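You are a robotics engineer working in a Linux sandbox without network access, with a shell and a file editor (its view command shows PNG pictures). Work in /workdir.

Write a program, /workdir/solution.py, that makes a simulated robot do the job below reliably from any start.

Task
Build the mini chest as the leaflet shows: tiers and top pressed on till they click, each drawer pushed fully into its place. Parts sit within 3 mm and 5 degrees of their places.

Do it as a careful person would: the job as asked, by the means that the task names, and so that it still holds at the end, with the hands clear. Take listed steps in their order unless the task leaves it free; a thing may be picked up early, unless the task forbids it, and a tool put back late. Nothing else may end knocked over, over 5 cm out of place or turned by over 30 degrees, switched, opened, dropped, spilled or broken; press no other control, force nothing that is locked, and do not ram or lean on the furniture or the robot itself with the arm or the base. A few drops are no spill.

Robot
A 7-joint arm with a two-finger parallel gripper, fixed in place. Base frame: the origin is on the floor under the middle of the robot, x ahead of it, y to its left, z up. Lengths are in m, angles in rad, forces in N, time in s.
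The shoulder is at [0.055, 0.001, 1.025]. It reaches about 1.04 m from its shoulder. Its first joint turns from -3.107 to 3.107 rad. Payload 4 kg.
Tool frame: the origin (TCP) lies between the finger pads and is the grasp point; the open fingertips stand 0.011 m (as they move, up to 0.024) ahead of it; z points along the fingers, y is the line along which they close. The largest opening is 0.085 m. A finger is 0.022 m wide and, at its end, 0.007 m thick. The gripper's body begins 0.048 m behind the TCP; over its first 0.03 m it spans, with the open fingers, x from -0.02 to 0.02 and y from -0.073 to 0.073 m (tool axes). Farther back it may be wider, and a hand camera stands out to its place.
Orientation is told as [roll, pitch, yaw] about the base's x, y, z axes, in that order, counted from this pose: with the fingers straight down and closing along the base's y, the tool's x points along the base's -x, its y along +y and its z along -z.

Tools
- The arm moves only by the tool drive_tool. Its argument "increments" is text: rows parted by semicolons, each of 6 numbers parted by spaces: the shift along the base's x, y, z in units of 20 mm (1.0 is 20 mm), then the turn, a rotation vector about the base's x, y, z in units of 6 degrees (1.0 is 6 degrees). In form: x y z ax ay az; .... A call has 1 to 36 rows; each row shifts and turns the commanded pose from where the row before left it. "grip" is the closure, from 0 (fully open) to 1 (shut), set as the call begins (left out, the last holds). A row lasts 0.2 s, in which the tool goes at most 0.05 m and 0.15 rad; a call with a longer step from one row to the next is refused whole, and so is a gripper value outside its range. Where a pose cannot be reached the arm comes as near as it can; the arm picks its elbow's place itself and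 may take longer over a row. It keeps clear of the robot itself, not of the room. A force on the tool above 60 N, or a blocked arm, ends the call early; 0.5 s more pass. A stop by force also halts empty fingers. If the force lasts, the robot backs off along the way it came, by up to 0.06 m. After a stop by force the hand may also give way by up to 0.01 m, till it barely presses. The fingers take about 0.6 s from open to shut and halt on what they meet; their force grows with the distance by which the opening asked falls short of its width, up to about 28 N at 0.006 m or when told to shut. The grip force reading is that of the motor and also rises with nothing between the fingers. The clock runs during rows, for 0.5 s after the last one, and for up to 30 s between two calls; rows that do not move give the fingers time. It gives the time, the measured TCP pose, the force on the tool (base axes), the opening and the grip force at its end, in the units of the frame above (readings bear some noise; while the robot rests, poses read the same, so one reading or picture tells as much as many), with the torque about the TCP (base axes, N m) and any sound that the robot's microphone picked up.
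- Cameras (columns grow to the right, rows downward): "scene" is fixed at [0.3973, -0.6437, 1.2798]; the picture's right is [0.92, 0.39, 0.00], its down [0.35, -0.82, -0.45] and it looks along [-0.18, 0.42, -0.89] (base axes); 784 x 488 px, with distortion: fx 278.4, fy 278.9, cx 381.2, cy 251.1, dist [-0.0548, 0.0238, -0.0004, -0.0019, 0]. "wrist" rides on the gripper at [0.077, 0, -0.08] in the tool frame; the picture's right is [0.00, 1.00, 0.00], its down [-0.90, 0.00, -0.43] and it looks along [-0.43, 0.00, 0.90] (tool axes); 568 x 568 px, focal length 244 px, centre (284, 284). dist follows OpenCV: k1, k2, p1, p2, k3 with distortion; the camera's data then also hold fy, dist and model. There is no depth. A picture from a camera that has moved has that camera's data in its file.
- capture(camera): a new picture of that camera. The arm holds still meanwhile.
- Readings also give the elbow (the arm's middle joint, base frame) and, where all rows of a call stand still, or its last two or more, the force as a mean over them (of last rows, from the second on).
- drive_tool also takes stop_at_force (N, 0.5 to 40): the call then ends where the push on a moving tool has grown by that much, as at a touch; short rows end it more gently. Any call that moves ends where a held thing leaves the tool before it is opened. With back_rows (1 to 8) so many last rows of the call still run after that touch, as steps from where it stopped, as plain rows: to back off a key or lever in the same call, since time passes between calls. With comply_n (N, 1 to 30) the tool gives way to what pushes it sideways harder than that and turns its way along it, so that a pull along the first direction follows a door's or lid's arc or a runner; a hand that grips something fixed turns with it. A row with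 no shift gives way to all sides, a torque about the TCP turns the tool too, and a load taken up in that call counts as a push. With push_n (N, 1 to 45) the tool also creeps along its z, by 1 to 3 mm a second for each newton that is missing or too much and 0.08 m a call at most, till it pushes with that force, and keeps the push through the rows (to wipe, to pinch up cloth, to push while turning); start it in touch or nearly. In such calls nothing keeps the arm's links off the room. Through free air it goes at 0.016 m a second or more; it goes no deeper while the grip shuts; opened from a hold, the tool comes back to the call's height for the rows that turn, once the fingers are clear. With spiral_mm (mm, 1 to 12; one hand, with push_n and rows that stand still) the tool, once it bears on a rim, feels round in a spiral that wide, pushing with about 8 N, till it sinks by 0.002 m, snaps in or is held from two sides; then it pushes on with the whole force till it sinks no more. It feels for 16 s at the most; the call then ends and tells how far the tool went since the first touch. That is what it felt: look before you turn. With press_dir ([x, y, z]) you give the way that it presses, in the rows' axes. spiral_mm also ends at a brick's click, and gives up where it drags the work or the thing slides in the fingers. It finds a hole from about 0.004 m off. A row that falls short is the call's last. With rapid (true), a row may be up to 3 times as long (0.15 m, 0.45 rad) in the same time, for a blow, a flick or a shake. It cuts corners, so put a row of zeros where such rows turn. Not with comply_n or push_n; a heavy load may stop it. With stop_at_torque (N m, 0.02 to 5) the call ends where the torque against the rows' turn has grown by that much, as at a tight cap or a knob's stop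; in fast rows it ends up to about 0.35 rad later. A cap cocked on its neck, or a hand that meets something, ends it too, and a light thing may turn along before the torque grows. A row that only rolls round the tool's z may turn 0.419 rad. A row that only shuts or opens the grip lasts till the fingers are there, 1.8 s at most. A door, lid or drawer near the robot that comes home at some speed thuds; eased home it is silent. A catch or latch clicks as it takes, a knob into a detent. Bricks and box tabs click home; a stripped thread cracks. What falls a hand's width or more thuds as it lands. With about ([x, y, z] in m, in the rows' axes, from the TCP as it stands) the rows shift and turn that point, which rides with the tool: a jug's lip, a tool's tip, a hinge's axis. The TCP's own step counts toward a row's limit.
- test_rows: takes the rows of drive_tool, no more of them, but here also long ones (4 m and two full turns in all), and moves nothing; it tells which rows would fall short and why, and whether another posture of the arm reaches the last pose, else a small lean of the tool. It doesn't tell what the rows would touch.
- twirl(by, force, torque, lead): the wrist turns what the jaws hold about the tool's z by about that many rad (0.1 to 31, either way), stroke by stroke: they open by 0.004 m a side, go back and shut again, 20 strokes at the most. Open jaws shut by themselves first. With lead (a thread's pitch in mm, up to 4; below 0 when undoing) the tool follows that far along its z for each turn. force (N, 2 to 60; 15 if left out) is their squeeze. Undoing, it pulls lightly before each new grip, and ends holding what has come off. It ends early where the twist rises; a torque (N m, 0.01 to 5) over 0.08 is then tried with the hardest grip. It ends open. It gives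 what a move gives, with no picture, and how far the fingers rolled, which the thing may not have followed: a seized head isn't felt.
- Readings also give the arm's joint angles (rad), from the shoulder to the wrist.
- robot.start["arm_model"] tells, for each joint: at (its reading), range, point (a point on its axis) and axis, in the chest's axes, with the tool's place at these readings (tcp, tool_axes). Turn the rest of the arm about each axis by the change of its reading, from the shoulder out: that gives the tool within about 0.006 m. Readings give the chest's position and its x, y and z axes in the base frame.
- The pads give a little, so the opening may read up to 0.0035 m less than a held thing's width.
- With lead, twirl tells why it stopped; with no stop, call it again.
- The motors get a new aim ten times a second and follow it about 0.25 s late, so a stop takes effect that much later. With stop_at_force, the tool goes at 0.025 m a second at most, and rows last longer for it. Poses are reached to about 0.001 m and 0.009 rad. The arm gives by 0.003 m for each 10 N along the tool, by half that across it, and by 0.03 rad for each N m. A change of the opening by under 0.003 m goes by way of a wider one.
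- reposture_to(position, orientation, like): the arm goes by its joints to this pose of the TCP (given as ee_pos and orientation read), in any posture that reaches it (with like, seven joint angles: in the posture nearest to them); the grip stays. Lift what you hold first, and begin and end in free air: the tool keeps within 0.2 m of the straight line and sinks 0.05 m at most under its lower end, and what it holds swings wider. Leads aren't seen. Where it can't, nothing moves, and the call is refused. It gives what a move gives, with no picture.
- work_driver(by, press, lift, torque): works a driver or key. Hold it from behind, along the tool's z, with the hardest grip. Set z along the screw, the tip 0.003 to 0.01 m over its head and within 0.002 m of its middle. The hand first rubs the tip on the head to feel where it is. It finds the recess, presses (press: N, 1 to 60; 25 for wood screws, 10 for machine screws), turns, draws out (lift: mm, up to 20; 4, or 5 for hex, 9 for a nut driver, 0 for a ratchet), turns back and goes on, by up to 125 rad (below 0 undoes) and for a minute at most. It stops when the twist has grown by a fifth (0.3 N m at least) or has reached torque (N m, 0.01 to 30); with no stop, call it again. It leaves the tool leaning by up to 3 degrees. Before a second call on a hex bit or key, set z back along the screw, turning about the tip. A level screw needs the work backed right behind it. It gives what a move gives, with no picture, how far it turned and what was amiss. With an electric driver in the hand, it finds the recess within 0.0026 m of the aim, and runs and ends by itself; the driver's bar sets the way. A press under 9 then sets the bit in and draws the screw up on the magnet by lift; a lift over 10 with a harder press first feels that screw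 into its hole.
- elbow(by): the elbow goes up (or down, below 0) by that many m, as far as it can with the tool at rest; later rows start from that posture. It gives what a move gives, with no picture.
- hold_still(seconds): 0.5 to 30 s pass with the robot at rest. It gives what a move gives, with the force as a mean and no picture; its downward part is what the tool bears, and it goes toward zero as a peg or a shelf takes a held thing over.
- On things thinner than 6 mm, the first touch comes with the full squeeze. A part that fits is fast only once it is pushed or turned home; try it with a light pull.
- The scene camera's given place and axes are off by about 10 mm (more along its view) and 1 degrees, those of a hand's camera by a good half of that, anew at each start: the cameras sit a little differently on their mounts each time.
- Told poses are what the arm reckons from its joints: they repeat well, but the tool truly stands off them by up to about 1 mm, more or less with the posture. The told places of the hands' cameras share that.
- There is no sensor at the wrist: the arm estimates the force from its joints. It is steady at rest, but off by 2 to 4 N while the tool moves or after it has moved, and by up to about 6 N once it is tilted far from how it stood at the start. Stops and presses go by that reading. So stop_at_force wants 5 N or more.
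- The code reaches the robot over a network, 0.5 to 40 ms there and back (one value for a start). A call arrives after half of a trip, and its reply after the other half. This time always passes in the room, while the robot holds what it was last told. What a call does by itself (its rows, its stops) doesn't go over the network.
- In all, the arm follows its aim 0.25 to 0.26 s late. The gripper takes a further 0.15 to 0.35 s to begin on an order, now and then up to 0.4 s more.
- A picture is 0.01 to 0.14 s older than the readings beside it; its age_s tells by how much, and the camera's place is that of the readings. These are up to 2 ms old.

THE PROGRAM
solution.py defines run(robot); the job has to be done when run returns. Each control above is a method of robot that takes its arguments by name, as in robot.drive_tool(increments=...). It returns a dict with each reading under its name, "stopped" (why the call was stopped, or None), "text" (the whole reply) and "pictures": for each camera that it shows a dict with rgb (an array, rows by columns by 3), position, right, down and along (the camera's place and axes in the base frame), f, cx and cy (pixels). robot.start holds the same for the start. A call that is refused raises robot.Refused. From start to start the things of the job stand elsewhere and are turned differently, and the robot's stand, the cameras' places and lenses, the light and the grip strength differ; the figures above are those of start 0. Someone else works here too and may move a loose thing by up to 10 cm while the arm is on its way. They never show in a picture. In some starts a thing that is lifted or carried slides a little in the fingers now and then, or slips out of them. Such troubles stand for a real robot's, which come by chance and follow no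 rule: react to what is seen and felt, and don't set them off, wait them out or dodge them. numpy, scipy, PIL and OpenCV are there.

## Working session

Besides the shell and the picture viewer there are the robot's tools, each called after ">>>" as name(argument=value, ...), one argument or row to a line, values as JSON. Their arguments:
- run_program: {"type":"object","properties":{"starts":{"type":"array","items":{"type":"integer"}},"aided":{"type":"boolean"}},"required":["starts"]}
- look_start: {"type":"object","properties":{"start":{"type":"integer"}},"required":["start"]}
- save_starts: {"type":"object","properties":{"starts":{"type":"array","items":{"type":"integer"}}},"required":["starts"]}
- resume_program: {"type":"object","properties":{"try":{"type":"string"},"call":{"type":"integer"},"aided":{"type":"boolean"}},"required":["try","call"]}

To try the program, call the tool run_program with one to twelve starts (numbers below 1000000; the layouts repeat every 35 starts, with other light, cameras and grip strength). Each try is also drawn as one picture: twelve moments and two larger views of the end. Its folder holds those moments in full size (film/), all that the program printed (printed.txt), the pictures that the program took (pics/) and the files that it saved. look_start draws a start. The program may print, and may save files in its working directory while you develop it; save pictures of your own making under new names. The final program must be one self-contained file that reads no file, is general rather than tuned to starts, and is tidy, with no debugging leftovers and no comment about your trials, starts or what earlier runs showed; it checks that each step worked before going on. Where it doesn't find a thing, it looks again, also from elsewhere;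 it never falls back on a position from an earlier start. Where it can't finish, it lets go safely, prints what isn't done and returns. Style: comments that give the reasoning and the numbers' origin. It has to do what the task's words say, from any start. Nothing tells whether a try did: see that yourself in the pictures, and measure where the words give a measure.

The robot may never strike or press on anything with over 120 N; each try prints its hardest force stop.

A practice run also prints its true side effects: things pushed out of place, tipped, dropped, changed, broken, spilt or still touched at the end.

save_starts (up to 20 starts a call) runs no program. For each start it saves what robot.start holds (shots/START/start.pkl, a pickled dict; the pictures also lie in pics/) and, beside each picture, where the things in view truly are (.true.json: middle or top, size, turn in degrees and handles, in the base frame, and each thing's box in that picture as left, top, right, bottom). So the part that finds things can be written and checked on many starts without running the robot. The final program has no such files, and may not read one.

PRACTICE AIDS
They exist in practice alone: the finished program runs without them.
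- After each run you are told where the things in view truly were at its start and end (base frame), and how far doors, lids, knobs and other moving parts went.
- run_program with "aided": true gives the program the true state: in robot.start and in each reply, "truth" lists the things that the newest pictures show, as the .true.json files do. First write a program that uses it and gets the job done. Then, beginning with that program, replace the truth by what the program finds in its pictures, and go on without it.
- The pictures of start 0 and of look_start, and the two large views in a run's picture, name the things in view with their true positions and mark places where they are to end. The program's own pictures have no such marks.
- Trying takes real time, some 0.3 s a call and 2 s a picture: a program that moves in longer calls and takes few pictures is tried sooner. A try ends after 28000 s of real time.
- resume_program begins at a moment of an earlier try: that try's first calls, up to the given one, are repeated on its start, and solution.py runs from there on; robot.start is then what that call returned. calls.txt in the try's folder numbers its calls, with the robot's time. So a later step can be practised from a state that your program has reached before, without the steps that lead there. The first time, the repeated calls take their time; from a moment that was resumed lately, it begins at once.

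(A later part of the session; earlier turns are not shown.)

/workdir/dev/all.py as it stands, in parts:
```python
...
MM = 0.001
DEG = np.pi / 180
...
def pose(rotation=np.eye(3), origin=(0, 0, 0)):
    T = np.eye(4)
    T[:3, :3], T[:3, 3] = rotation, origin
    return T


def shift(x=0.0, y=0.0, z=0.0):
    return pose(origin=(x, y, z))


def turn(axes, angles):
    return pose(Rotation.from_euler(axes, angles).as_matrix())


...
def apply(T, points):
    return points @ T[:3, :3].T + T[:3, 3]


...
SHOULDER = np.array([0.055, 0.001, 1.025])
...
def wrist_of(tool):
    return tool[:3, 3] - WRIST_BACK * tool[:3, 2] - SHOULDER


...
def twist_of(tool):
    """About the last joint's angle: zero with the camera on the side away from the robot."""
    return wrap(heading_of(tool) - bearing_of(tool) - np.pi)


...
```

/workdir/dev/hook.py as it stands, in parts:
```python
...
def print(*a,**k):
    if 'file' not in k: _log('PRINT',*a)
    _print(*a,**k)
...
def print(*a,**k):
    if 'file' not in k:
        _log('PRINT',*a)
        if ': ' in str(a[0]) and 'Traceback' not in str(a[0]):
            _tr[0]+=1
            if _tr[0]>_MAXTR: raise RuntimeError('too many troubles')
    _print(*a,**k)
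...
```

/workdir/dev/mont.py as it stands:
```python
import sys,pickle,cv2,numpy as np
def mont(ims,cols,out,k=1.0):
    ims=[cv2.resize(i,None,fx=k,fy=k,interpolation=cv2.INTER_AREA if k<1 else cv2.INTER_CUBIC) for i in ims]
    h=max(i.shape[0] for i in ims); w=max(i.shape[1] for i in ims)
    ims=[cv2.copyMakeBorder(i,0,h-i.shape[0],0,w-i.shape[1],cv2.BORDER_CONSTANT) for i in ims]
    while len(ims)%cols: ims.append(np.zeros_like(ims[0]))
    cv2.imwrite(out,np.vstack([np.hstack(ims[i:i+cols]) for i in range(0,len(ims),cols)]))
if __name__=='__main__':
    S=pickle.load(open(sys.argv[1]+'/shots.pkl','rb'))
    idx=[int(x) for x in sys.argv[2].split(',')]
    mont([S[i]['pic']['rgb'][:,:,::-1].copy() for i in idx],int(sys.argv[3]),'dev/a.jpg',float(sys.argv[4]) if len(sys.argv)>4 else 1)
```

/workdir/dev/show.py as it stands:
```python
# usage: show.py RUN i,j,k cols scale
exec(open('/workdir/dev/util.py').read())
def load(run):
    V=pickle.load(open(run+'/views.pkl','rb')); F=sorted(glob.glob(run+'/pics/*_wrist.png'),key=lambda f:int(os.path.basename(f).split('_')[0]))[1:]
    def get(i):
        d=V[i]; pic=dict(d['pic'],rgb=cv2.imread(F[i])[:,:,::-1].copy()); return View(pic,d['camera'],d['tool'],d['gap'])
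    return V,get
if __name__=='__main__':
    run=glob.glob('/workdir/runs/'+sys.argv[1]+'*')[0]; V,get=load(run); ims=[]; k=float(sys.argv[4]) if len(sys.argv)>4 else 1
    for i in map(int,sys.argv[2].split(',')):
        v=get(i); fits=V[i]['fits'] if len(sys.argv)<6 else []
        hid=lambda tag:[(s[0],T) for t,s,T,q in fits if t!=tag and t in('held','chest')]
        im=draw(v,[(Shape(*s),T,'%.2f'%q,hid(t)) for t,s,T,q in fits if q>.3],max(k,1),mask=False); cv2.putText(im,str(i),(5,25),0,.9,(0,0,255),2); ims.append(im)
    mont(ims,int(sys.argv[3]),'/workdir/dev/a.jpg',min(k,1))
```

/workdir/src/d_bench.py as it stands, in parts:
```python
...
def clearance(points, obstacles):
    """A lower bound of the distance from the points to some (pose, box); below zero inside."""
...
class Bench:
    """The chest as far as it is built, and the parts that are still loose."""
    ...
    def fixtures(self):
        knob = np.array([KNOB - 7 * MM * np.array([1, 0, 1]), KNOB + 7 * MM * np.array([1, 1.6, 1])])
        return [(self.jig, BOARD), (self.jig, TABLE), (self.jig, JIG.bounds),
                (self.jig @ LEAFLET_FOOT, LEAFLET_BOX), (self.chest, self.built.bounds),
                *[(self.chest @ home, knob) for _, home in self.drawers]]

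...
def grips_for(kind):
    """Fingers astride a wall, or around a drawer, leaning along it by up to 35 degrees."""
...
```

```bash
cd /workdir; for s in 9 11 13 16 17 18 19 20 21 24 25 26; do echo "== $s"; grep "TAKE\|held q\|PRINT" runs/026_start$s/log.txt | awk '/TAKE/{t=$0;n=0;next} /held q/{if(n==0){split(t,a,"TAKE"); sub(/\(.*\)/,"",a[2]); h=$0; sub(/.*held/,"",h); sub(/in chest.*/,"",h); print a[2],h};n++} /PRINT/{print}' | grep -i "drawer" | cut -c1-150; done
```

```text
== 9
 orange drawer  grip w 3 lean 0.0 final False  q 0.68 vis 0.53 (-0.2 -0.2 1.0 | 0.4 0.2 0.1) 
 yellow drawer  grip w 54 lean 22.5 final True  q 0.78 vis 0.87 (-1.6 -0.1 -16.5 | -6.8 1.9 1.0) 
 265.8 PRINT right drawer of row 1: the white drawer slipped out of the fingers
 302.1 PRINT right drawer of row 1: the white drawer slipped out of the fingers
 white drawer  grip w 54 lean 22.5 final True  q 0.77 vis 0.84 (-0.0 -0.5 0.8 | -0.1 -0.2 -0.0) 
 377.9 PRINT left drawer of row 2: the orange drawer slipped out of the fingers
 orange drawer  grip w 54 lean 10.0 final True  q 0.66 vis 0.80 (0.1 -0.4 -0.1 | -0.6 -0.3 -0.3) 
 419.4 PRINT right drawer of row 2: no grip reaches the yellow drawer
 427.1 PRINT right drawer of row 2: no grip reaches the yellow drawer
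 429.9 PRINT right drawer of row 2: no grip reaches the yellow drawer
 437.2 PRINT right drawer of row 2: no grip reaches the yellow drawer
 440.9 PRINT right drawer of row 2: no grip reaches the yellow drawer
 443.7 PRINT right drawer of row 2: no grip reaches the yellow drawer
 446.4 PRINT right drawer of row 2: no grip reaches the yellow drawer
 453.9 PRINT right drawer of row 2: no grip reaches the yellow drawer
 457.6 PRINT right drawer of row 2: no grip reaches the yellow drawer
 460.4 PRINT right drawer of row 2: no grip reaches the yellow drawer
== 11
 white drawer  grip w 54 lean 10.0 final True  q 0.74 vis 0.79 (-0.1 -1.2 0.0 | -0.7 0.4 -0.1) 
 205.7 PRINT left drawer of row 1: the yellow drawer lies otherwise than it seemed
 yellow drawer  grip w 54 lean 0.0 final False  q 0.78 vis 0.70 (-0.3 0.7 0.3 | -0.0 0.7 -0.1) 
 yellow drawer  grip w 54 lean 22.5 final True  q 0.81 vis 0.82 (-0.3 -0.8 1.2 | -0.1 0.2 0.2) 
 white drawer  grip w 54 lean 22.5 final True  q 0.82 vis 0.83 (-0.1 -1.5 0.5 | -0.5 -0.2 -0.1) 
 orange drawer  grip w 54 lean 10.0 final True  q 0.86 vis 0.87 (-0.1 -11.6 -28.3 | -28.7 -0.5 1.1) 
 393.3 PRINT left drawer of row 2: the orange drawer does not go into its bay
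 393.3 PRINT left drawer of row 2: the arm finds no way there
 393.3 PRINT left drawer of row 2: the arm finds no way there
 393.3 PRINT left drawer of row 2: the arm finds no way there
 393.3 PRINT left drawer of row 2: the arm finds no way there
 393.3 PRINT left drawer of row 2: the arm finds no way there
 393.3 PRINT left drawer of row 2: the arm finds no way there
 393.3 PRINT left drawer of row 2: the arm finds no way there
 393.3 PRINT left drawer of row 2: the arm finds no way there
 393.3 PRINT left drawer of row 2: the arm finds no way there
 393.3 PRINT left drawer of row 2: the arm finds no way there
 393.3 PRINT left drawer of row 2: the arm finds no way there
 407.2 PRINT Not done: left drawer of row 2, right drawer of row 2, left drawer of row 3, right drawer of row 3, last check
== 13
 yellow drawer  grip w 54 lean 22.5 final True  q 0.78 vis 0.84 (-0.3 -0.4 0.3 | -0.2 0.0 0.0) 
 white drawer  grip w 54 lean 22.5 final True  q 0.73 vis 0.83 (-0.4 -1.4 0.8 | -0.3 -0.1 0.2) 
 orange drawer  grip w 54 lean 10.0 final True  q 0.69 vis 0.71 (-0.2 -0.2 0.7 | -0.2 -0.1 -0.0) 
 yellow drawer  grip w 3 lean -20.0 final False  q 0.79 vis 0.62 (0.5 1.2 2.7 | 2.7 0.1 0.4) 
 yellow drawer  grip w 54 lean 10.0 final True  q 0.72 vis 0.72 (-0.4 -0.3 0.5 | 0.1 0.5 -0.1) 
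 white drawer  grip w 54 lean 10.0 final True  q 0.72 vis 0.71 (-0.3 0.0 0.1 | 0.5 0.1 0.0) 
 orange drawer  grip w 54 lean 10.0 final True  q 0.69 vis 0.72 (-0.3 -0.0 0.5 | -0.5 0.3 -0.2) 
== 16
 yellow drawer  grip w 54 lean 22.5 final True  q 0.73 vis 0.79 (-0.0 -0.6 0.8 | -0.2 0.0 0.1) 
 white drawer  grip w 54 lean 22.5 final True  q 0.74 vis 0.78 (0.1 -0.4 0.8 | -0.0 0.2 -0.2) 
 orange drawer  grip w 54 lean 10.0 final True  q 0.69 vis 0.65 (-0.1 -1.0 -0.5 | -0.4 0.4 0.1) 
 yellow drawer  grip w 3 lean -25.0 final False  q 0.86 vis 0.65 (-0.5 1.5 3.6 | 3.3 -0.1 0.0) 
 335.5 PRINT right drawer of row 2: the yellow drawer lies otherwise than it seemed
 yellow drawer  grip w 54 lean 30.0 final True  q 0.76 vis 0.81 (-0.0 -0.6 -2.8 | -4.4 0.2 0.2) 
 393.5 PRINT left drawer of row 3: the white drawer slipped out of the fingers
 white drawer  grip w 54 lean 10.0 final True  q 0.65 vis 0.66 (0.0 -0.3 0.0 | -0.4 -0.0 0.1) 
 orange drawer  grip w 54 lean 0.0 final False  q 0.69 vis 0.67 (-0.0 0.1 0.5 | 0.4 -0.3 -0.1) 
 orange drawer  grip w 54 lean 10.0 final True  q 0.69 vis 0.65 (-0.0 -0.7 0.5 | -0.7 0.2 -0.1) 
== 17
 800.5 PRINT Not done: top, look at the chest, left drawer of row 1, right drawer of row 1, left drawer of row 2, right drawer of row 2, left drawer o
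== 18
 white drawer  grip w 54 lean 10.0 final True  q 0.65 vis 0.79 (0.1 -0.3 0.2 | -0.1 -0.0 0.2) 
 yellow drawer  grip w 54 lean 22.5 final True  q 0.78 vis 0.85 (-0.0 -0.8 -2.3 | -3.7 -0.0 0.3) 
 white drawer  grip w 54 lean 22.5 final True  q 0.75 vis 0.83 (0.1 -0.7 0.4 | -0.1 -0.2 0.2) 
 292.8 PRINT left drawer of row 2: the orange drawer slipped out of the fingers
 orange drawer  grip w 54 lean 10.0 final True  q 0.68 vis 0.80 (0.1 -0.2 -0.1 | -0.6 0.3 -0.1) 
 354.9 PRINT right drawer of row 2: the yellow drawer does not show in the fingers as it should
 yellow drawer  grip w 54 lean 25.0 final True  q 0.80 vis 0.82 (3.6 -3.6 -21.1 | -19.0 -1.0 -3.7) 
 393.6 PRINT right drawer of row 2: the yellow drawer does not show in the fingers as it should
 396.7 PRINT right drawer of row 2: the yellow drawer does not show in the fingers as it should
 399.2 PRINT right drawer of row 2: the yellow drawer does not show in the fingers as it should
 yellow drawer  grip w 54 lean 10.0 final True  q 0.54 vis 0.86 (1.0 -0.6 -15.4 | -11.1 -0.7 -0.8) 
 yellow drawer  grip w 54 lean 10.0 final True  q 0.74 vis 0.81 (0.1 0.3 0.8 | -0.3 0.2 -0.1) 
 white drawer  grip w 54 lean 10.0 final True  q 0.75 vis 0.79 (-0.1 0.2 0.1 | -0.4 0.1 0.4) 
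 501.6 PRINT right drawer of row 3: the orange drawer lies otherwise than it seemed
 orange drawer  grip w 54 lean 10.0 final True  q 0.69 vis 0.79 (0.1 -1.0 0.7 | -0.7 -0.0 0.2) 
== 19
 283.3 PRINT left drawer of row 1: the white drawer slipped out of the fingers
 yellow drawer  grip w 54 lean 22.5 final True  q 0.77 vis 0.84 (0.8 0.4 0.7 | 0.6 -0.9 -0.1) 
 white drawer  grip w 54 lean 22.5 final True  q 0.79 vis 0.84 (0.1 1.1 -0.5 | 0.4 0.3 0.6) 
 orange drawer  grip w 54 lean 10.0 final True  q 0.68 vis 0.74 (0.3 0.1 -0.4 | -0.5 0.3 0.4) 
 yellow drawer  grip w 54 lean 10.0 final True  q 0.71 vis 0.73 (0.3 -0.9 -0.3 | -0.5 0.3 0.3) 
 white drawer  grip w 54 lean 10.0 final True  q 0.67 vis 0.73 (0.3 -0.3 -0.2 | -0.7 0.1 0.3) 
 orange drawer  grip w 54 lean 10.0 final True  q 0.68 vis 0.71 (0.5 0.0 0.7 | -0.4 0.3 0.1) 
== 20
 white drawer  grip w 54 lean 10.0 final True  q 0.70 vis 0.65 (0.6 -0.2 0.7 | 0.6 0.2 -0.2) 
 yellow drawer  grip w 54 lean 22.5 final True  q 0.83 vis 0.78 (0.4 0.3 0.5 | 0.2 -0.0 0.0) 
 274.2 PRINT right drawer of row 1: the fingers did not close on the white drawer
 white drawer  grip w 54 lean 25.0 final True  q 0.83 vis 0.80 (0.2 0.8 1.2 | 0.1 0.1 0.6) 
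 orange drawer  grip w 54 lean 10.0 final True  q 0.74 vis 0.65 (-0.1 -0.9 -0.2 | -0.4 0.6 0.7) 
 yellow drawer  grip w 54 lean 0.0 final False  q 0.77 vis 0.79 (0.5 -0.5 0.7 | -0.2 -0.6 -0.4) 
 yellow drawer  grip w 54 lean 10.0 final True  q 0.74 vis 0.65 (0.2 -0.2 0.3 | -0.7 -0.2 0.7) 
 white drawer  grip w 54 lean 0.0 final False  q 0.75 vis 0.63 (0.2 -0.1 0.7 | 0.1 0.3 0.4) 
 white drawer  grip w 54 lean 10.0 final True  q 0.75 vis 0.66 (-0.1 -0.1 -0.4 | -0.4 0.4 0.6) 
 orange drawer  grip w 54 lean 10.0 final True  q 0.71 vis 0.65 (0.2 -0.3 0.4 | -0.8 -0.0 0.6) 
== 21
 white drawer  grip w 54 lean 0.0 final False  q 0.72 vis 0.80 (0.1 0.1 0.8 | 0.5 -0.2 -0.1) 
 yellow drawer  grip w 54 lean 22.5 final True  q 0.83 vis 0.83 (-0.0 0.1 1.0 | -0.2 -0.7 0.1) 
 white drawer  grip w 54 lean 22.5 final True  q 0.86 vis 0.83 (-0.2 -0.6 0.9 | -0.2 0.1 0.2) 
 orange drawer  grip w 54 lean 10.0 final True  q 0.76 vis 0.80 (0.1 -1.2 0.8 | -0.7 -0.3 -0.1) 
 yellow drawer  grip w 3 lean -25.0 final False  q 0.78 vis 0.64 (-0.2 0.4 1.8 | 3.7 1.0 0.2) 
 yellow drawer  grip w 54 lean 17.5 final True  q 0.76 vis 0.81 (-0.2 -0.7 0.5 | -0.5 -0.1 0.1) 
 white drawer  grip w 54 lean 10.0 final True  q 0.75 vis 0.78 (-0.2 0.3 0.6 | -0.6 0.2 0.0) 
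 orange drawer  grip w 54 lean 10.0 final True  q 0.73 vis 0.79 (-0.0 -0.9 -0.8 | -0.6 0.0 -0.2) 
== 24
 194.6 PRINT left drawer of row 1: the fingers met something on the way to the white drawer
 197.2 PRINT left drawer of row 1: the white drawer lies otherwise than it seemed
 white drawer  grip w 54 lean 0.0 final False  q 0.62 vis 0.76 (-0.2 -0.5 0.3 | 0.3 -0.1 0.1) 
 yellow drawer  grip w 54 lean 22.5 final True  q 0.77 vis 0.83 (0.2 -0.4 -0.1 | -0.4 0.3 0.1) 
 white drawer  grip w 54 lean 22.5 final True  q 0.78 vis 0.82 (0.3 0.1 0.9 | 0.1 0.0 -0.1) 
 orange drawer  grip w 54 lean 10.0 final True  q 0.72 vis 0.79 (0.3 -0.8 0.4 | -0.5 0.0 0.2) 
 yellow drawer  grip w 54 lean 25.0 final True  q 0.77 vis 0.84 (0.1 -0.1 0.5 | -0.0 -0.5 0.6) 
 white drawer  grip w 54 lean 0.0 final False  q 0.78 vis 0.79 (0.3 0.0 -0.2 | -0.0 0.0 0.0) 
 white drawer  grip w 54 lean 10.0 final True  q 0.70 vis 0.79 (0.3 -0.2 0.5 | -0.6 0.1 0.0) 
 orange drawer  grip w 54 lean 10.0 final True  q 0.71 vis 0.79 (0.5 0.1 0.4 | -0.3 -0.5 -0.1) 
== 25
 orange drawer  grip w 54 lean 10.0 final True  q 0.75 vis 0.66 (0.5 -0.2 0.1 | 0.3 0.2 -0.3) 
 yellow drawer  grip w 54 lean 22.5 final True  q 0.77 vis 0.82 (-0.3 0.5 0.6 | 0.4 0.8 0.3) 
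 white drawer  grip w 54 lean 22.5 final True  q 0.70 vis 0.83 (0.1 -0.5 -0.1 | 0.5 0.1 -0.1) 
 orange drawer  grip w 54 lean 10.0 final True  q 0.71 vis 0.68 (-0.3 -0.0 -0.3 | -0.1 0.2 0.6) 
 yellow drawer  grip w 3 lean -20.0 final False  q 0.81 vis 0.64 (-0.3 0.8 1.9 | 2.7 0.1 0.6) 
 yellow drawer  grip w 54 lean 17.5 final True  q 0.74 vis 0.78 (-0.2 0.9 0.3 | -0.2 0.3 0.4) 
 white drawer  grip w 54 lean 10.0 final True  q 0.67 vis 0.68 (-0.6 0.7 0.4 | -0.1 0.2 0.8) 
 orange drawer  grip w 54 lean 10.0 final True  q 0.63 vis 0.69 (-0.3 1.4 -1.0 | -0.7 0.2 0.3) 
== 26
 yellow drawer  grip w 54 lean 22.5 final True  q 0.72 vis 0.82 (-0.2 -0.4 1.2 | -0.1 -0.0 0.2) 
 white drawer  grip w 54 lean 22.5 final True  q 0.74 vis 0.82 (-0.3 -0.5 0.4 | -0.2 -0.1 0.3) 
 orange drawer  grip w 54 lean 12.5 final True  q 0.73 vis 0.81 (-0.1 -0.4 -0.1 | -0.7 -0.0 0.1) 
 yellow drawer  grip w 3 lean 0.0 final False  q 0.85 vis 0.53 (-0.6 0.1 1.1 | -0.2 0.3 0.2) 
 367.4 PRINT right drawer of row 2: the yellow drawer slipped out of the fingers
 yellow drawer  grip w 54 lean 10.0 final True  q 0.74 vis 0.77 (-0.0 -0.3 0.5 | -0.3 -0.1 -0.1) 
 white drawer  grip w 54 lean 10.0 final True  q 0.68 vis 0.77 (0.0 -0.5 0.9 | -0.8 -0.4 -0.1) 
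 orange drawer  grip w 54 lean 10.0 final True  q 0.74 vis 0.78 (0.0 -0.7 0.1 | -0.8 -0.2 -0.1) 
```

```bash
cd /workdir; export OMP_NUM_THREADS=1; grep -n "yellow drawer" runs/026_start9/log.txt | awk '$0~/q 0.[6-9]/ || /TAKE|PRINT/' | cut -c1-170 | head -40; grep -n "STEP right drawer of row 2" -A25 runs/026_start9/log.txt | cut -c1-200
```

```text
30:  23.8     meas yellow drawer q 0.90 vis 1.00 fill 0.98 (-330.0 -175.2 -0.0 | -0.1 -0.1 90.2) search
61:  48.5     meas yellow drawer q 0.89 vis 1.00 fill 0.99 (317.9 103.4 -1.1 | -5.4 -9.8 -61.8) search
99:  82.4     meas yellow drawer q 0.84 vis 0.74 fill 0.99 (-330.5 -176.1 0.3 | -0.0 0.1 90.1) 
128: 120.5     meas yellow drawer q 0.79 vis 0.59 fill 0.99 (317.7 102.0 0.3 | -5.3 -10.1 -61.9) 
226: 213.2 TAKE yellow drawer (-330.5 -176.1 0.3 | -0.0 0.1 90.1) grip w 54 lean 22.5 final True
229: 220.6     meas yellow drawer q 0.82 vis 1.00 fill 0.98 (-330.5 -175.1 0.7 | -0.2 -0.0 90.0) 
396: 419.4 PRINT right drawer of row 2: no grip reaches the yellow drawer
402: 427.1     meas yellow drawer q 0.86 vis 0.84 fill 0.99 (317.6 102.4 -0.1 | -5.5 -9.8 -61.7) search
406: 427.1 PRINT right drawer of row 2: no grip reaches the yellow drawer
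412: 429.9     meas yellow drawer q 0.85 vis 0.84 fill 0.99 (317.6 102.6 0.3 | -5.4 -9.8 -61.7) search
415: 429.9 PRINT right drawer of row 2: no grip reaches the yellow drawer
419: 432.6     meas yellow drawer q 0.85 vis 0.84 fill 0.99 (317.6 102.6 0.2 | -5.4 -9.8 -61.7) search
430: 437.2 PRINT right drawer of row 2: no grip reaches the yellow drawer
436: 440.9     meas yellow drawer q 0.85 vis 0.83 fill 0.99 (318.0 102.4 0.5 | -5.4 -9.8 -61.8) search
439: 440.9 PRINT right drawer of row 2: no grip reaches the yellow drawer
445: 443.7     meas yellow drawer q 0.86 vis 0.84 fill 0.99 (317.7 102.5 0.2 | -5.3 -9.8 -61.7) search
448: 443.7 PRINT right drawer of row 2: no grip reaches the yellow drawer
454: 446.4     meas yellow drawer q 0.87 vis 0.84 fill 0.99 (317.7 102.5 0.2 | -5.3 -9.8 -61.7) search
457: 446.4 PRINT right drawer of row 2: no grip reaches the yellow drawer
461: 449.1     meas yellow drawer q 0.85 vis 0.82 fill 0.99 (317.6 102.3 -0.0 | -5.4 -9.9 -61.7) search
474: 453.9 PRINT right drawer of row 2: no grip reaches the yellow drawer
480: 457.6     meas yellow drawer q 0.85 vis 0.83 fill 0.99 (317.9 102.6 0.3 | -5.4 -9.8 -61.8) search
484: 457.6 PRINT right drawer of row 2: no grip reaches the yellow drawer
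490: 460.4     meas yellow drawer q 0.84 vis 0.83 fill 0.99 (317.8 102.6 0.5 | -5.3 -9.8 -61.8) search
494: 460.4 PRINT right drawer of row 2: no grip reaches the yellow drawer
395: 419.4 STEP right drawer of row 2 cpu 30 wall 547
396- 419.4 PRINT right drawer of row 2: no grip reaches the yellow drawer
397- 419.4   test True 0.5s
398- 427.1   move 31 {'opening': 0.085, 'rest': 2} at [267.3 -51.3 220.5] err [-0.4  0.3  0.5] F [-1.6  0.8  0.2] gap 0.0853 q [ 0.3 -0.3  1.7  0.7]   5.1s
399- 427.1 view 40
400- 427.1     meas white drawer q 0.81 vis 0.56 fill 0.97 (394.3 -203.1 -1.9 | 5.7 3.7 59.7) 
401- 427.1     meas orange drawer q 0.79 vis 1.00 fill 1.00 (393.3 -69.6 -2.8 | 4.2 7.8 28.4) 
402- 427.1     meas yellow drawer q 0.86 vis 0.84 fill 0.99 (317.6 102.4 -0.1 | -5.5 -9.8 -61.7) search
403- 427.1     meas yellow drawer q 0.22 vis 0.95 fill 0.73 (289.1 87.8 2.4 | -0.1 -10.0 -63.9) search
404- 427.1     meas yellow drawer q 0.45 vis 0.76 fill 0.92 (337.2 111.5 4.6 | 6.5 -9.6 -65.5) search
405- 427.1     meas yellow drawer q 0.05 vis 0.92 fill 0.56 (341.3 80.5 -0.0 | -0.0 -0.0 -179.5) search
406- 427.1 PRINT right drawer of row 2: no grip reaches the yellow drawer
407- 427.1   test True 0.8s
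408- 429.9   move 5 {'opening': 0.085, 'rest': 2} at [267.2 -51.2 220. ] err [-0.3  0.3  0. ] F [ 0.4 -0.3  0.5] gap 0.0853 q [ 0.4 -0.3  1.7  0.7]   1.6s
409- 429.9 view 41
410- 429.9     meas white drawer q 0.78 vis 0.56 fill 0.97 (394.7 -203.0 -2.4 | 5.8 3.6 59.9) 
411- 429.9     meas orange drawer q 0.80 vis 1.00 fill 1.00 (393.6 -69.3 -2.6 | 4.3 7.8 28.4) 
412- 429.9     meas yellow drawer q 0.85 vis 0.84 fill 0.99 (317.6 102.6 0.3 | -5.4 -9.8 -61.7) search
413- 429.9     meas yellow drawer q 0.22 vis 0.95 fill 0.73 (288.7 87.8 2.9 | -1.3 -9.9 -63.2) search
414- 429.9     meas yellow drawer q 0.18 vis 0.76 fill 0.83 (344.7 110.5 -0.0 | 0.0 -0.0 -81.0) search
415- 429.9 PRINT right drawer of row 2: no grip reaches the yellow drawer
416- 429.9   test True 0.6s
417- 432.6   move 5 {'opening': 0.085, 'rest': 2} at [267.2 -51.2 220. ] err [-0.3  0.2  0. ] F [ 0.4 -0.2  0.5] gap 0.0853 q [ 0.4 -0.3  1.7  0.7]   1.4s
418- 432.6 view 42
419- 432.6     meas yellow drawer q 0.85 vis 0.84 fill 0.99 (317.6 102.6 0.2 | -5.4 -9.8 -61.7) search
420- 432.6     meas yellow drawer q 0.22 vis 0.95 fill 0.74 (288.8 87.8 2.8 | -1.3 -9.9 -63.3) search
```

```bash
cd /workdir; export OMP_NUM_THREADS=1; grep -n "STEP top" -A30 runs/026_start17/log.txt | cut -c1-200; head -60 runs/026_start19/log.txt | cut -c1-200
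```

```text
140: 132.0 STEP top cpu 18 wall 195
141- 132.0   test True 0.3s
142- 132.0   test True 0.2s
143- 132.0 TAKE white top (-160.0 14.6 0.6 | -0.2 0.1 -89.9) grip w 5 lean 0.0 final True
144- 136.4   move 16 {'opening': 0.085, 'rest': 2} at [-157.8   15.1   87. ] err [ 0.   0.5 -0. ] F [0.8 0.1 2.9] gap 0.0851 q [-0.1  0.1  1.   1.4]   3.6s
145- 136.4 view 12
146- 136.4     meas white top q 0.96 vis 0.99 fill 1.00 (-159.1 14.9 0.4 | 0.1 -0.0 -89.9) 
147- 137.8   move 1 {'opening': 0.018, 'rest': 3} at [-157.9   14.4   76.9] err [-0.6 -0.5  0.1] F [-1.3 -0.3  2.9] gap 0.018 q [-0.1  0.1  1.   1.4]   1.4s
148- 140.3   move 1 {'stop_at_force': 9} at [-157.    15.1   31.9] err [0.2 0.1 0.1] F [-0.6  0.8  1.7] gap 0.018 q [-0.1  0.1  0.9  1.4]   2.9s
149- 142.1   move 1 {'opening': 0, 'rest': 3} at [-157.1   15.    31.8] err [ 0.  -0.  -0.1] F [-1.3 -0.4  1.5] gap 0.0048 q [-0.1  0.1  0.9  1.4]   2.4s
150- 142.1   test True 0.7s
151- 152.8   move 40 {'opening': None, 'rest': 2} at [  0.7   1.9 187.6] err [0.3 0.6 4.7] F [-0.6  1.1  2.1] gap 0.0 q [ 1.1 -0.8  1.4 -2.4]  stopped in row 12: the held thing left the tool; the comm
152- 152.8 PRINT top: the white top slipped out of the fingers
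153- 154.3   move 1 {'rest': 0} at [  0.9   2.1 350.6] err [0.1 0.3 0.6] F [0.6 1.1 0. ] gap 0.0 q [ 1.1 -0.7  1.8 -2.6]   1.6s
154- 156.8   move 1 {} at [ -27.  -149.2  349.5] err [ 0.2  0.2 -0.5] F [-2.  -0.7  2.5] gap 0.0 q [ 2.1 -0.5  0.8 -2.4]   2.3s
155- 164.4 REPOSTURE True [-0.904, -0.068, 0.072, 1.96, -0.002, 0.723, 0.012] None 0
156- 164.4   test True 1.2s
157- 168.2   move 10 {'opening': 0.085, 'rest': 2} at [  1.1 -77.5 220. ] err [ 0.3 -0.3 -0. ] F [-0.3  2.3  1.9] gap 0.0847 q [ 0.1 -0.1  1.2  0.3]   2.7s
158- 168.2 view 13
159- 168.2     meas yellow drawer q 0.83 vis 1.00 fill 0.98 (-278.6 -193.6 0.1 | -0.1 0.1 9.1) 
160- 168.2     meas white drawer q 0.81 vis 0.69 fill 0.98 (-181.0 -190.4 0.1 | -0.1 0.0 -15.6) 
161- 168.2     meas orange drawer q 0.83 vis 1.00 fill 0.98 (-32.5 -168.0 0.0 | 0.0 0.0 54.3) 
162- 168.2     meas white top q 0.60 vis 0.44 fill 0.99 (67.1 -38.9 0.0 | -0.0 -0.0 -176.8) search
163- 168.2     meas white top q 0.52 vis 0.47 fill 0.99 (-96.3 -25.4 -0.1 | 0.0 0.0 -86.9) search
164- 168.2     meas white top q 0.51 vis 0.43 fill 1.00 (86.4 31.9 -0.0 | -0.0 0.0 -86.8) search
165- 168.2     meas white top q 0.42 vis 0.43 fill 1.00 (-77.0 46.2 -0.0 | 0.0 -0.0 -176.9) search
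166- 168.2   test True 0.7s
167- 173.3   move 17 {'opening': 0.085, 'rest': 2} at [354.6 -84.9 250.3] err [-0.6 -0.5  0.3] F [-0.8  2.   3.7] gap 0.0847 q [-0.2  0.2  1.7  2.3]   3.4s
168- 173.3 view 14
169- 173.3     meas yellow drawer q 0.85 vis 1.00 fill 0.98 (381.1 69.6 0.0 | 0.0 0.0 -94.6) 
170- 173.3     meas white drawer q 0.76 vis 1.00 fill 0.96 (360.1 -189.3 0.1 | 0.0 -0.0 -74.1) 
   0.0 STEP finding the plinth cpu 1 wall 1
   0.0   test False 0.9s
   0.0   test False 0.6s
   0.0   test False 0.4s
   0.0   test False 0.7s
   0.0   test True 0.2s
   6.2   move 23 {'opening': 0.085, 'rest': 2} at [ 519.   166.5 1050. ] err [-0.3 -0.3  0. ] F [-0.4 -0.6 -1. ] gap 0.0853 q [ 2.2  0.4  1.5 -0.3]   4.3s
   6.2 view 0
   6.2   test False 1.4s
   6.2 PRINT finding the plinth: the arm finds no way there
   6.2   test False 0.5s
   6.2   test False 0.4s
   6.2   test False 0.3s
   6.2   test False 0.6s
   6.2   test True 0.1s
   9.6   move 2 {'opening': 0.085, 'rest': 2} at [ 519.   166.4 1050.2] err [-0.3 -0.4  0.2] F [ 0.2  0.1 -1.9] gap 0.0853 q [ 2.2  0.4  1.5 -0.3]   1.0s
   9.6 view 1
   9.6   test False 1.4s
   9.6 PRINT finding the plinth: the arm finds no way there
   9.6   test False 0.5s
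   9.6   test False 0.4s
   9.6   test False 0.3s
   9.6   test False 0.6s
   9.6   test True 0.2s
  12.8   move 2 {'opening': 0.085, 'rest': 2} at [ 518.9  166.4 1050.2] err [-0.4 -0.4  0.2] F [-0.2  0.3 -0.6] gap 0.0853 q [ 2.2  0.4  1.5 -0.3]   1.0s
  12.8 view 2
  12.8   test False 1.3s
  12.8 PRINT finding the plinth: the arm finds no way there
  12.8   test False 0.5s
  12.8   test False 0.4s
  12.8   test False 0.3s
  12.8   test False 0.6s
  12.8   test True 0.1s
  16.1   move 2 {'opening': 0.085, 'rest': 2} at [ 519.5  166.8 1050.4] err [0.2 0.  0.4] F [0.8 1.1 0. ] gap 0.0853 q [ 2.2  0.4  1.5 -0.3]   0.9s
  16.1 view 3
  16.1   test False 1.2s
  16.1 PRINT finding the plinth: the arm finds no way there
  16.1   test False 0.7s
  16.1   test False 0.4s
  16.1   test False 0.3s
  16.1   test False 0.6s
  16.1   test True 0.2s
  19.4   move 2 {'opening': 0.085, 'rest': 2} at [ 519.5  166.8 1050.3] err [0.2 0.  0.3] F [0.5 0.1 0.5] gap 0.0853 q [ 2.2  0.4  1.5 -0.3]   1.0s
  19.4 view 4
  19.4   test False 1.4s
  19.4 PRINT finding the plinth: the arm finds no way there
  19.4   test False 0.5s
  19.4   test False 0.4s
  19.4   test False 0.3s
  19.4   test False 0.6s
  19.4   test True 0.2s
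  22.6   move 2 {'opening': 0.085, 'rest': 2} at [ 519.5  166.8 1050.3] err [0.2 0.  0.3] F [-1.   0.1  0.1] gap 0.0853 q [ 2.2  0.4  1.5 -0.3]   0.9s
  22.6 view 5
  22.6   test False 1.4s
  22.6 PRINT finding the plinth: the arm finds no way there
  22.6   test False 0.4s
  22.6   test False 0.4s
  22.6   test False 0.3s
  22.6   test False 0.5s
  22.6   test True 0.1s
```

```bash
cd /workdir; export OMP_NUM_THREADS=1; cat dev/util.py; python3 dev/show.py 026_start9 40 1 1.5; cp dev/a.jpg dev/b.jpg; python3 dev/show.py 026_start17 13 1 1.3 raw; grep CAL runs/026_start*/log.txt | cut -c1-150
```

```text
import sys,pickle,json,time,glob,os
sys.path.insert(0,'/workdir/dev')
exec(compile(''.join(open(f).read() for f in sorted(glob.glob('/workdir/src/*.py'))),'/workdir/dev/all.py','exec'))
open('/workdir/dev/all.py','w').write(''.join(open(f).read() for f in sorted(glob.glob('/workdir/src/*.py'))))
from mont import mont
def toolof(ee,o): return shift(*ee)@turn('xyz',o)@FINGERS_DOWN
def draw(view,items,k=2,mask=True,others=()):
    im=cv2.resize(view.picture['rgb'][:,:,::-1],None,fx=k,fy=k,interpolation=cv2.INTER_CUBIC)
    if mask:
        c,_=cv2.findContours(cv2.resize(view.covered,None,fx=k,fy=k),cv2.RETR_LIST,cv2.CHAIN_APPROX_NONE); cv2.drawContours(im,c,-1,(255,255,0),1)
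    for shape,T,label,*o in items:
        e=Edges(view,shape,T,o[0] if o else (),3); f,w=e.nearest(1.)
        for u,q in zip(e.pixels,w): cv2.circle(im,tuple(((u*k+(k-1)/2)*16).astype(int)),14,(0,255,0) if q>.5 else (0,255,255) if q>.2 else (0,0,255),-1,cv2.LINE_AA,4)
        u=np.clip(view.pixels(T[None,:3,3])[0]*k,-1e4,1e4); cv2.putText(im,label,(int(u[0])-20,int(u[1])),0,.5,(255,0,0),2)
    return im
def truth(s):
    T={}
    for c in ('scene','wrist'):
        for i,x in enumerate(json.load(open(f'/workdir/shots/{s}/pics/000_{c}.true.json'))['things']): T[(x['name'],tuple(x['centre']))]=x
    return list(T.values())
runs/026_start11/log.txt:  26.4 CAL (560.4 -64.2 728.2 | 0.0 0.0 -89.9) (-2.6 2.9 3.4 | 1.2 -0.1 0.3)
runs/026_start13/log.txt:  25.6 CAL (527.9 -406.2 727.4 | 0.0 0.0 -134.6) (2.5 5.2 -1.8 | -0.6 0.4 -0.2)
runs/026_start16/log.txt:  24.3 CAL (421.1 -512.9 727.9 | 0.0 0.0 -135.0) (-3.0 -2.4 -16.7 | 0.7 0.3 -0.5)
runs/026_start17/log.txt:  24.5 CAL (386.9 -477.0 727.9 | 0.0 0.0 -134.9) (-2.4 1.6 4.8 | -0.2 -0.5 -0.4)
runs/026_start18/log.txt:  24.8 CAL (421.2 -441.6 727.3 | 0.0 0.0 -134.7) (-2.6 -7.7 5.4 | 0.7 0.1 -0.3)
runs/026_start19/log.txt:  70.9 CAL (336.2 455.3 726.4 | 0.0 0.0 -45.0) (-8.2 -2.7 6.6 | 0.4 0.4 -0.1)
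runs/026_start20/log.txt:  25.1 CAL (456.4 -335.8 728.1 | 0.0 0.0 -134.9) (-5.3 -2.8 -8.2 | 0.0 0.1 -0.4)
runs/026_start21/log.txt:  25.0 CAL (386.2 -477.7 727.2 | 0.0 0.0 -135.0) (0.5 -5.7 -2.5 | -0.1 -0.4 0.4)
runs/026_start24/log.txt:  27.4 CAL (610.7 -65.3 727.9 | 0.0 0.0 -89.9) (-1.6 -0.4 -1.7 | -0.1 0.0 -0.4)
runs/026_start25/log.txt:  25.0 CAL (491.6 -441.4 727.5 | 0.0 0.0 -134.7) (-2.1 -4.1 -15.5 | 0.2 -0.0 0.2)
runs/026_start26/log.txt:  24.9 CAL (491.9 -512.0 727.0 | 0.0 0.0 -134.7) (2.2 1.5 0.1 | 0.5 0.7 -0.2)
runs/026_start9/log.txt:  23.8 CAL (421.0 -512.8 728.2 | 0.0 0.0 -135.0) (5.8 2.9 16.4 | -0.3 -0.6 -0.4)
```

View /workdir/dev/b.jpg

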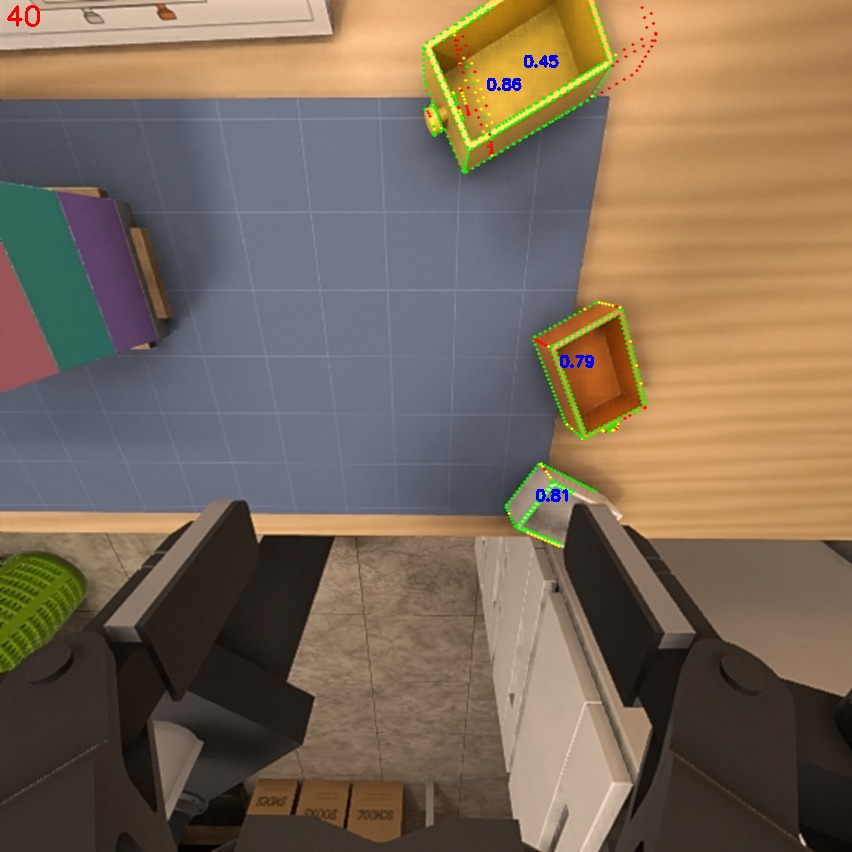

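View /workdir/dev/a.jpg

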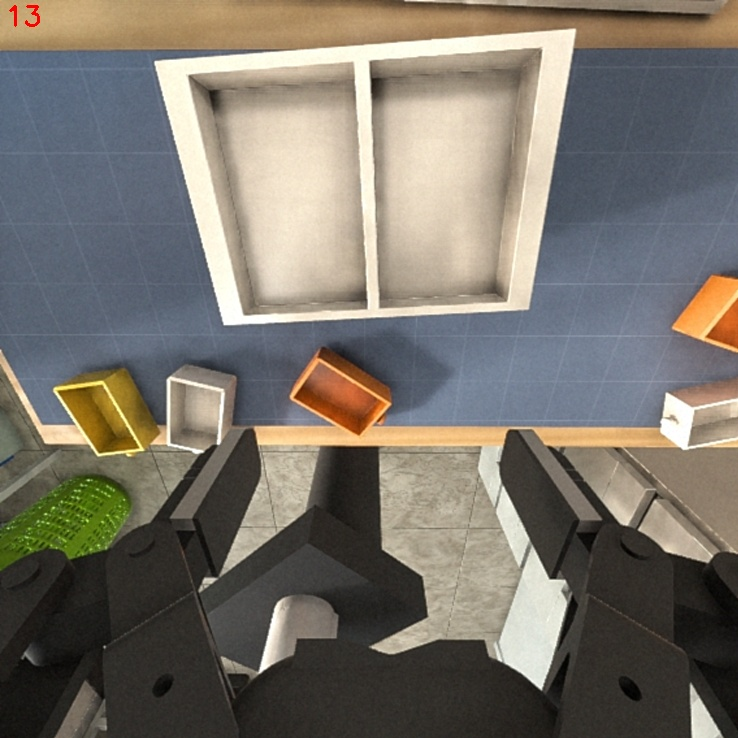

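```bash
cd /workdir; export OMP_NUM_THREADS=1; cat > dev/t20.py <<'E'
exec(open('/workdir/dev/util.py').read())
def P(x,y,z,a,b,c): return shift(x*MM,y*MM,z*MM)@turn('xyz',np.array([a,b,c])*DEG)
jig=P(421,-512.8,728.2,0,0,-135); b=Bench(jig)
T=jig@P(317.6,102.4,0,-5.4,-9.8,-61.7)
print(T[:3,3],np.linalg.norm(T[:2,3]-SHOULDER[:2]))
ob=b.fixtures()
for g in grips_for('drawer'):
    tool=T@g.pose; r=np.linalg.norm(wrist_of(tool))
    if r<0.80: print(round(g.width*1000),np.round(g.pose[:3,3]*1000),round(g.lean/DEG),'r %.3f'%r,[round(clearance(apply(tool,g.skin),[o])*1000,1) for o in ob[:4]],round(twist_of(tool)/DEG))
E
python3 dev/t20.py
```

```text
[ 0.26883062 -0.80978485  0.7282    ] 0.8385079631404582
54 [ -0. -36.  29.] -35 r 0.720 [np.float64(16.0), np.float64(14.2), np.float64(97.7), np.float64(-17.3)] -43
54 [ -0. -11.  29.] -35 r 0.738 [np.float64(15.7), np.float64(11.9), np.float64(119.8), np.float64(-16.7)] -41
54 [-0. 14. 29.] -35 r 0.757 [np.float64(13.4), np.float64(9.6), np.float64(134.6), np.float64(-10.5)] -40
3 [-26. -14.  32.] -35 r 0.754 [np.float64(7.8), np.float64(9.1), np.float64(105.7), np.float64(-31.4)] -43
3 [ 26. -14.  32.] -35 r 0.721 [np.float64(8.8), np.float64(17.8), np.float64(129.5), np.float64(-0.4)] -40
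54 [ -0. -35.  29.] -30 r 0.741 [np.float64(16.2), np.float64(14.4), np.float64(104.4), np.float64(-16.4)] -42
54 [ -0. -10.  29.] -30 r 0.759 [np.float64(15.8), np.float64(12.1), np.float64(126.5), np.float64(-13.1)] -40
54 [-0. 15. 29.] -30 r 0.778 [np.float64(13.5), np.float64(9.8), np.float64(144.8), np.float64(-7.3)] -39
3 [-26. -12.  33.] -30 r 0.775 [np.float64(7.5), np.float64(9.2), np.float64(112.7), np.float64(-31.8)] -42
3 [ 26. -12.  33.] -30 r 0.742 [np.float64(8.9), np.float64(17.9), np.float64(136.5), np.float64(3.5)] -39
54 [ -0. -33.  29.] -25 r 0.762 [np.float64(16.5), np.float64(14.5), np.float64(111.9), np.float64(-16.7)] -40
54 [-0. -8. 29.] -25 r 0.781 [np.float64(16.0), np.float64(12.2), np.float64(134.0), np.float64(-12.3)] -39
3 [-26. -10.  33.] -25 r 0.796 [np.float64(7.3), np.float64(9.2), np.float64(120.5), np.float64(-28.9)] -41
3 [ 26. -10.  33.] -25 r 0.765 [np.float64(8.9), np.float64(17.9), np.float64(144.3), np.float64(3.1)] -38
54 [ -0. -32.  29.] -20 r 0.784 [np.float64(16.6), np.float64(14.7), np.float64(120.1), np.float64(-16.2)] -39
3 [26. -8. 33.] -20 r 0.788 [np.float64(8.9), np.float64(17.9), np.float64(152.9), np.float64(6.6)] -37
54 [ -0. -32.  29.] 20 r 0.784 [np.float64(16.6), np.float64(14.7), np.float64(93.7), np.float64(-16.2)] 141
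3 [26. -8. 33.] 20 r 0.788 [np.float64(8.9), np.float64(17.9), np.float64(120.4), np.float64(6.6)] 143
54 [ -0. -33.  29.] 25 r 0.762 [np.float64(16.5), np.float64(14.5), np.float64(86.6), np.float64(-16.7)] 140
54 [-0. -8. 29.] 25 r 0.781 [np.float64(16.0), np.float64(12.2), np.float64(102.9), np.float64(-12.3)] 141
3 [-26. -10.  33.] 25 r 0.796 [np.float64(7.3), np.float64(9.2), np.float64(93.1), np.float64(-28.9)] 139
3 [ 26. -10.  33.] 25 r 0.765 [np.float64(8.9), np.float64(17.9), np.float64(113.2), np.float64(3.1)] 142
54 [ -0. -35.  29.] 30 r 0.741 [np.float64(16.2), np.float64(14.4), np.float64(79.3), np.float64(-16.4)] 138
54 [ -0. -10.  29.] 30 r 0.759 [np.float64(15.8), np.float64(12.1), np.float64(97.0), np.float64(-13.1)] 140
54 [-0. 15. 29.] 30 r 0.778 [np.float64(13.5), np.float64(9.8), np.float64(114.7), np.float64(-7.3)] 141
3 [-26. -12.  33.] 30 r 0.775 [np.float64(7.5), np.float64(9.2), np.float64(83.2), np.float64(-31.8)] 138
3 [ 26. -12.  33.] 30 r 0.742 [np.float64(8.9), np.float64(17.9), np.float64(107.0), np.float64(3.5)] 141
54 [ -0. -36.  29.] 35 r 0.720 [np.float64(16.0), np.float64(14.2), np.float64(72.0), np.float64(-17.3)] 137
54 [ -0. -11.  29.] 35 r 0.738 [np.float64(15.7), np.float64(11.9), np.float64(92.1), np.float64(-16.7)] 139
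54 [-0. 14. 29.] 35 r 0.757 [np.float64(13.4), np.float64(9.6), np.float64(106.9), np.float64(-10.5)] 140
3 [-26. -14.  32.] 35 r 0.754 [np.float64(7.8), np.float64(9.1), np.float64(78.1), np.float64(-31.4)] 137
3 [ 26. -14.  32.] 35 r 0.721 [np.float64(8.8), np.float64(17.8), np.float64(100.6), np.float64(-0.4)] 140
54 [ -0. -31.  29.] 18 r 0.796 [np.float64(16.8), np.float64(15.3), np.float64(96.7), np.float64(-16.8)] 142
54 [ -0. -32.  29.] 20 r 0.784 [np.float64(16.7), np.float64(15.2), np.float64(93.7), np.float64(-16.1)] 141
54 [ -0. -32.  29.] 22 r 0.773 [np.float64(16.7), np.float64(15.0), np.float64(90.8), np.float64(-15.4)] 140
54 [ -0. -33.  29.] 25 r 0.762 [np.float64(16.6), np.float64(14.9), np.float64(86.9), np.float64(-16.7)] 140
54 [ -0. -34.  29.] 28 r 0.751 [np.float64(16.4), np.float64(14.7), np.float64(81.8), np.float64(-17.0)] 139
54 [ -0. -35.  29.] 30 r 0.741 [np.float64(16.3), np.float64(14.6), np.float64(79.3), np.float64(-16.3)] 138
54 [ -0. -36.  29.] 18 r 0.792 [np.float64(14.5), np.float64(15.8), np.float64(93.6), np.float64(-14.6)] 141
54 [ -0. -37.  29.] 20 r 0.781 [np.float64(14.4), np.float64(15.7), np.float64(89.2), np.float64(-16.6)] 141
54 [ -0. -37.  29.] 22 r 0.769 [np.float64(14.4), np.float64(15.5), np.float64(86.4), np.float64(-16.3)] 140
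54 [ -0. -38.  29.] 25 r 0.758 [np.float64(14.4), np.float64(15.4), np.float64(83.8), np.float64(-15.5)] 139
54 [ -0. -39.  29.] 28 r 0.748 [np.float64(14.3), np.float64(15.2), np.float64(81.4), np.float64(-15.4)] 139
54 [ -0. -40.  29.] 30 r 0.737 [np.float64(14.2), np.float64(15.1), np.float64(76.0), np.float64(-16.6)] 138
```

```bash
cd /workdir; for f in runs/0[12]*/log.txt; do grep "TAKE\|held q\|PRINT" $f | awk -v f=$f '/TAKE/{t=$0;n=0;next} /held q/{split(t,a,"TAKE"); sub(/\(.*\)/,"",a[2]); h=$0; sub(/.*held/,"",h); sub(/in chest.*/,"",h); g=h; sub(/.*\(/,"",g); split(g,v," "); if((v[1]^2+v[2]^2+v[3]^2)>16 && n<1) {print f,a[2],h; n++}}' ; done | cut -c1-170; echo; grep -c "slipped" runs/0[12]*/log.txt | grep -v ":0" | tr '\n' ' '; grep -h "slipped" runs/0[12]*/log.txt | sed 's/.*: the//' | sort | uniq -c
```

```text
runs/013_start4/log.txt  pink tier  grip w 5 lean 0 final True  q 0.86 vis 0.47 (0.0 -0.1 -5.4 | -1.2 0.0 0.2) 
runs/014_start3/log.txt  yellow drawer  grip w 3 lean -30 final False  q 0.77 vis 0.42 (-0.4 -0.3 -4.8 | -1.8 0.4 0.1) 
runs/014_start4/log.txt  orange drawer  grip w 54 lean 10 final True  q 0.64 vis 0.82 (-0.2 -11.6 -22.0 | -32.2 0.4 0.1) 
runs/014_start5/log.txt  purple tier  grip w 5 lean 0 final True  q 0.58 vis 0.68 (0.3 -0.3 -5.0 | -0.7 -0.1 0.2) 
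runs/014_start5/log.txt  white drawer  grip w 54 lean 0 final False  q 0.77 vis 0.85 (-0.2 -2.8 -20.4 | -16.7 -0.2 0.0) 
runs/014_start6/log.txt  orange drawer  grip w 3 lean -25 final False  q 0.61 vis 0.42 (-0.2 -0.3 -5.7 | -1.9 0.6 0.1) 
runs/024_start10/log.txt  teal tier  grip w 5 lean -10 final True  q 0.87 vis 0.49 (-0.1 -0.5 -5.4 | -1.2 -0.2 0.1) 
runs/024_start10/log.txt  yellow drawer  grip w 54 lean 25 final True  q 0.71 vis 0.83 (0.2 1.4 -11.5 | -6.9 -0.1 0.2) 
runs/024_start11/log.txt  teal tier  grip w 5 lean -5 final True  q 0.89 vis 0.47 (0.1 -0.5 -4.3 | -0.8 0.2 0.3) 
runs/024_start15/log.txt  white top  grip w 5 lean 0 final True  q 0.86 vis 0.62 (-0.1 0.8 -6.0 | 1.6 -0.2 -0.1) 
runs/024_start16/log.txt  teal tier  grip w 5 lean -15 final True  q 0.65 vis 0.49 (0.0 -0.2 -6.8 | -1.2 -0.3 -0.1) 
runs/026_start11/log.txt  purple tier  grip w 5 lean 0.0 final True  q 0.68 vis 0.68 (-0.1 -0.7 -6.5 | -0.6 -0.0 0.2) 
runs/026_start11/log.txt  orange drawer  grip w 54 lean 10.0 final True  q 0.86 vis 0.87 (-0.1 -11.6 -28.3 | -28.7 -0.5 1.1) 
runs/026_start18/log.txt  yellow drawer  grip w 54 lean 25.0 final True  q 0.80 vis 0.82 (3.6 -3.6 -21.1 | -19.0 -1.0 -3.7) 
runs/026_start18/log.txt  yellow drawer  grip w 54 lean 10.0 final True  q 0.54 vis 0.86 (1.0 -0.6 -15.4 | -11.1 -0.7 -0.8) 
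runs/026_start19/log.txt  white top  grip w 5 lean 0.0 final True  q 0.91 vis 0.62 (0.4 0.4 -6.1 | 1.6 0.0 0.0) 
runs/026_start25/log.txt  white drawer  grip w 54 lean 10.0 final True  q 0.61 vis 0.62 (1.2 -1.0 4.0 | 2.2 -1.2 -0.7) 
runs/026_start9/log.txt  yellow drawer  grip w 54 lean 22.5 final True  q 0.78 vis 0.87 (-1.6 -0.1 -16.5 | -6.8 1.9 1.0) 

runs/013_start4/log.txt:1 runs/014_start3/log.txt:4 runs/014_start4/log.txt:1 runs/014_start5/log.txt:1 runs/024_start11/log.txt:1 runs/024_start15/log.txt:1 runs/024_start7/log.txt:2 runs/026_start16/log.txt:1 runs/026_start17/log.txt:1 runs/026_start18/log.txt:1 runs/026_start19/log.txt:2 runs/026_start26/log.txt:1 runs/026_start9/log.txt:4       3  orange drawer slipped out of the fingers
      3  pink tier slipped out of the fingers
      2  purple tier slipped out of the fingers
      1  teal tier slipped out of the fingers
      6  white drawer slipped out of the fingers
      2  white top slipped out of the fingers
      4  yellow drawer slipped out of the fingers
```

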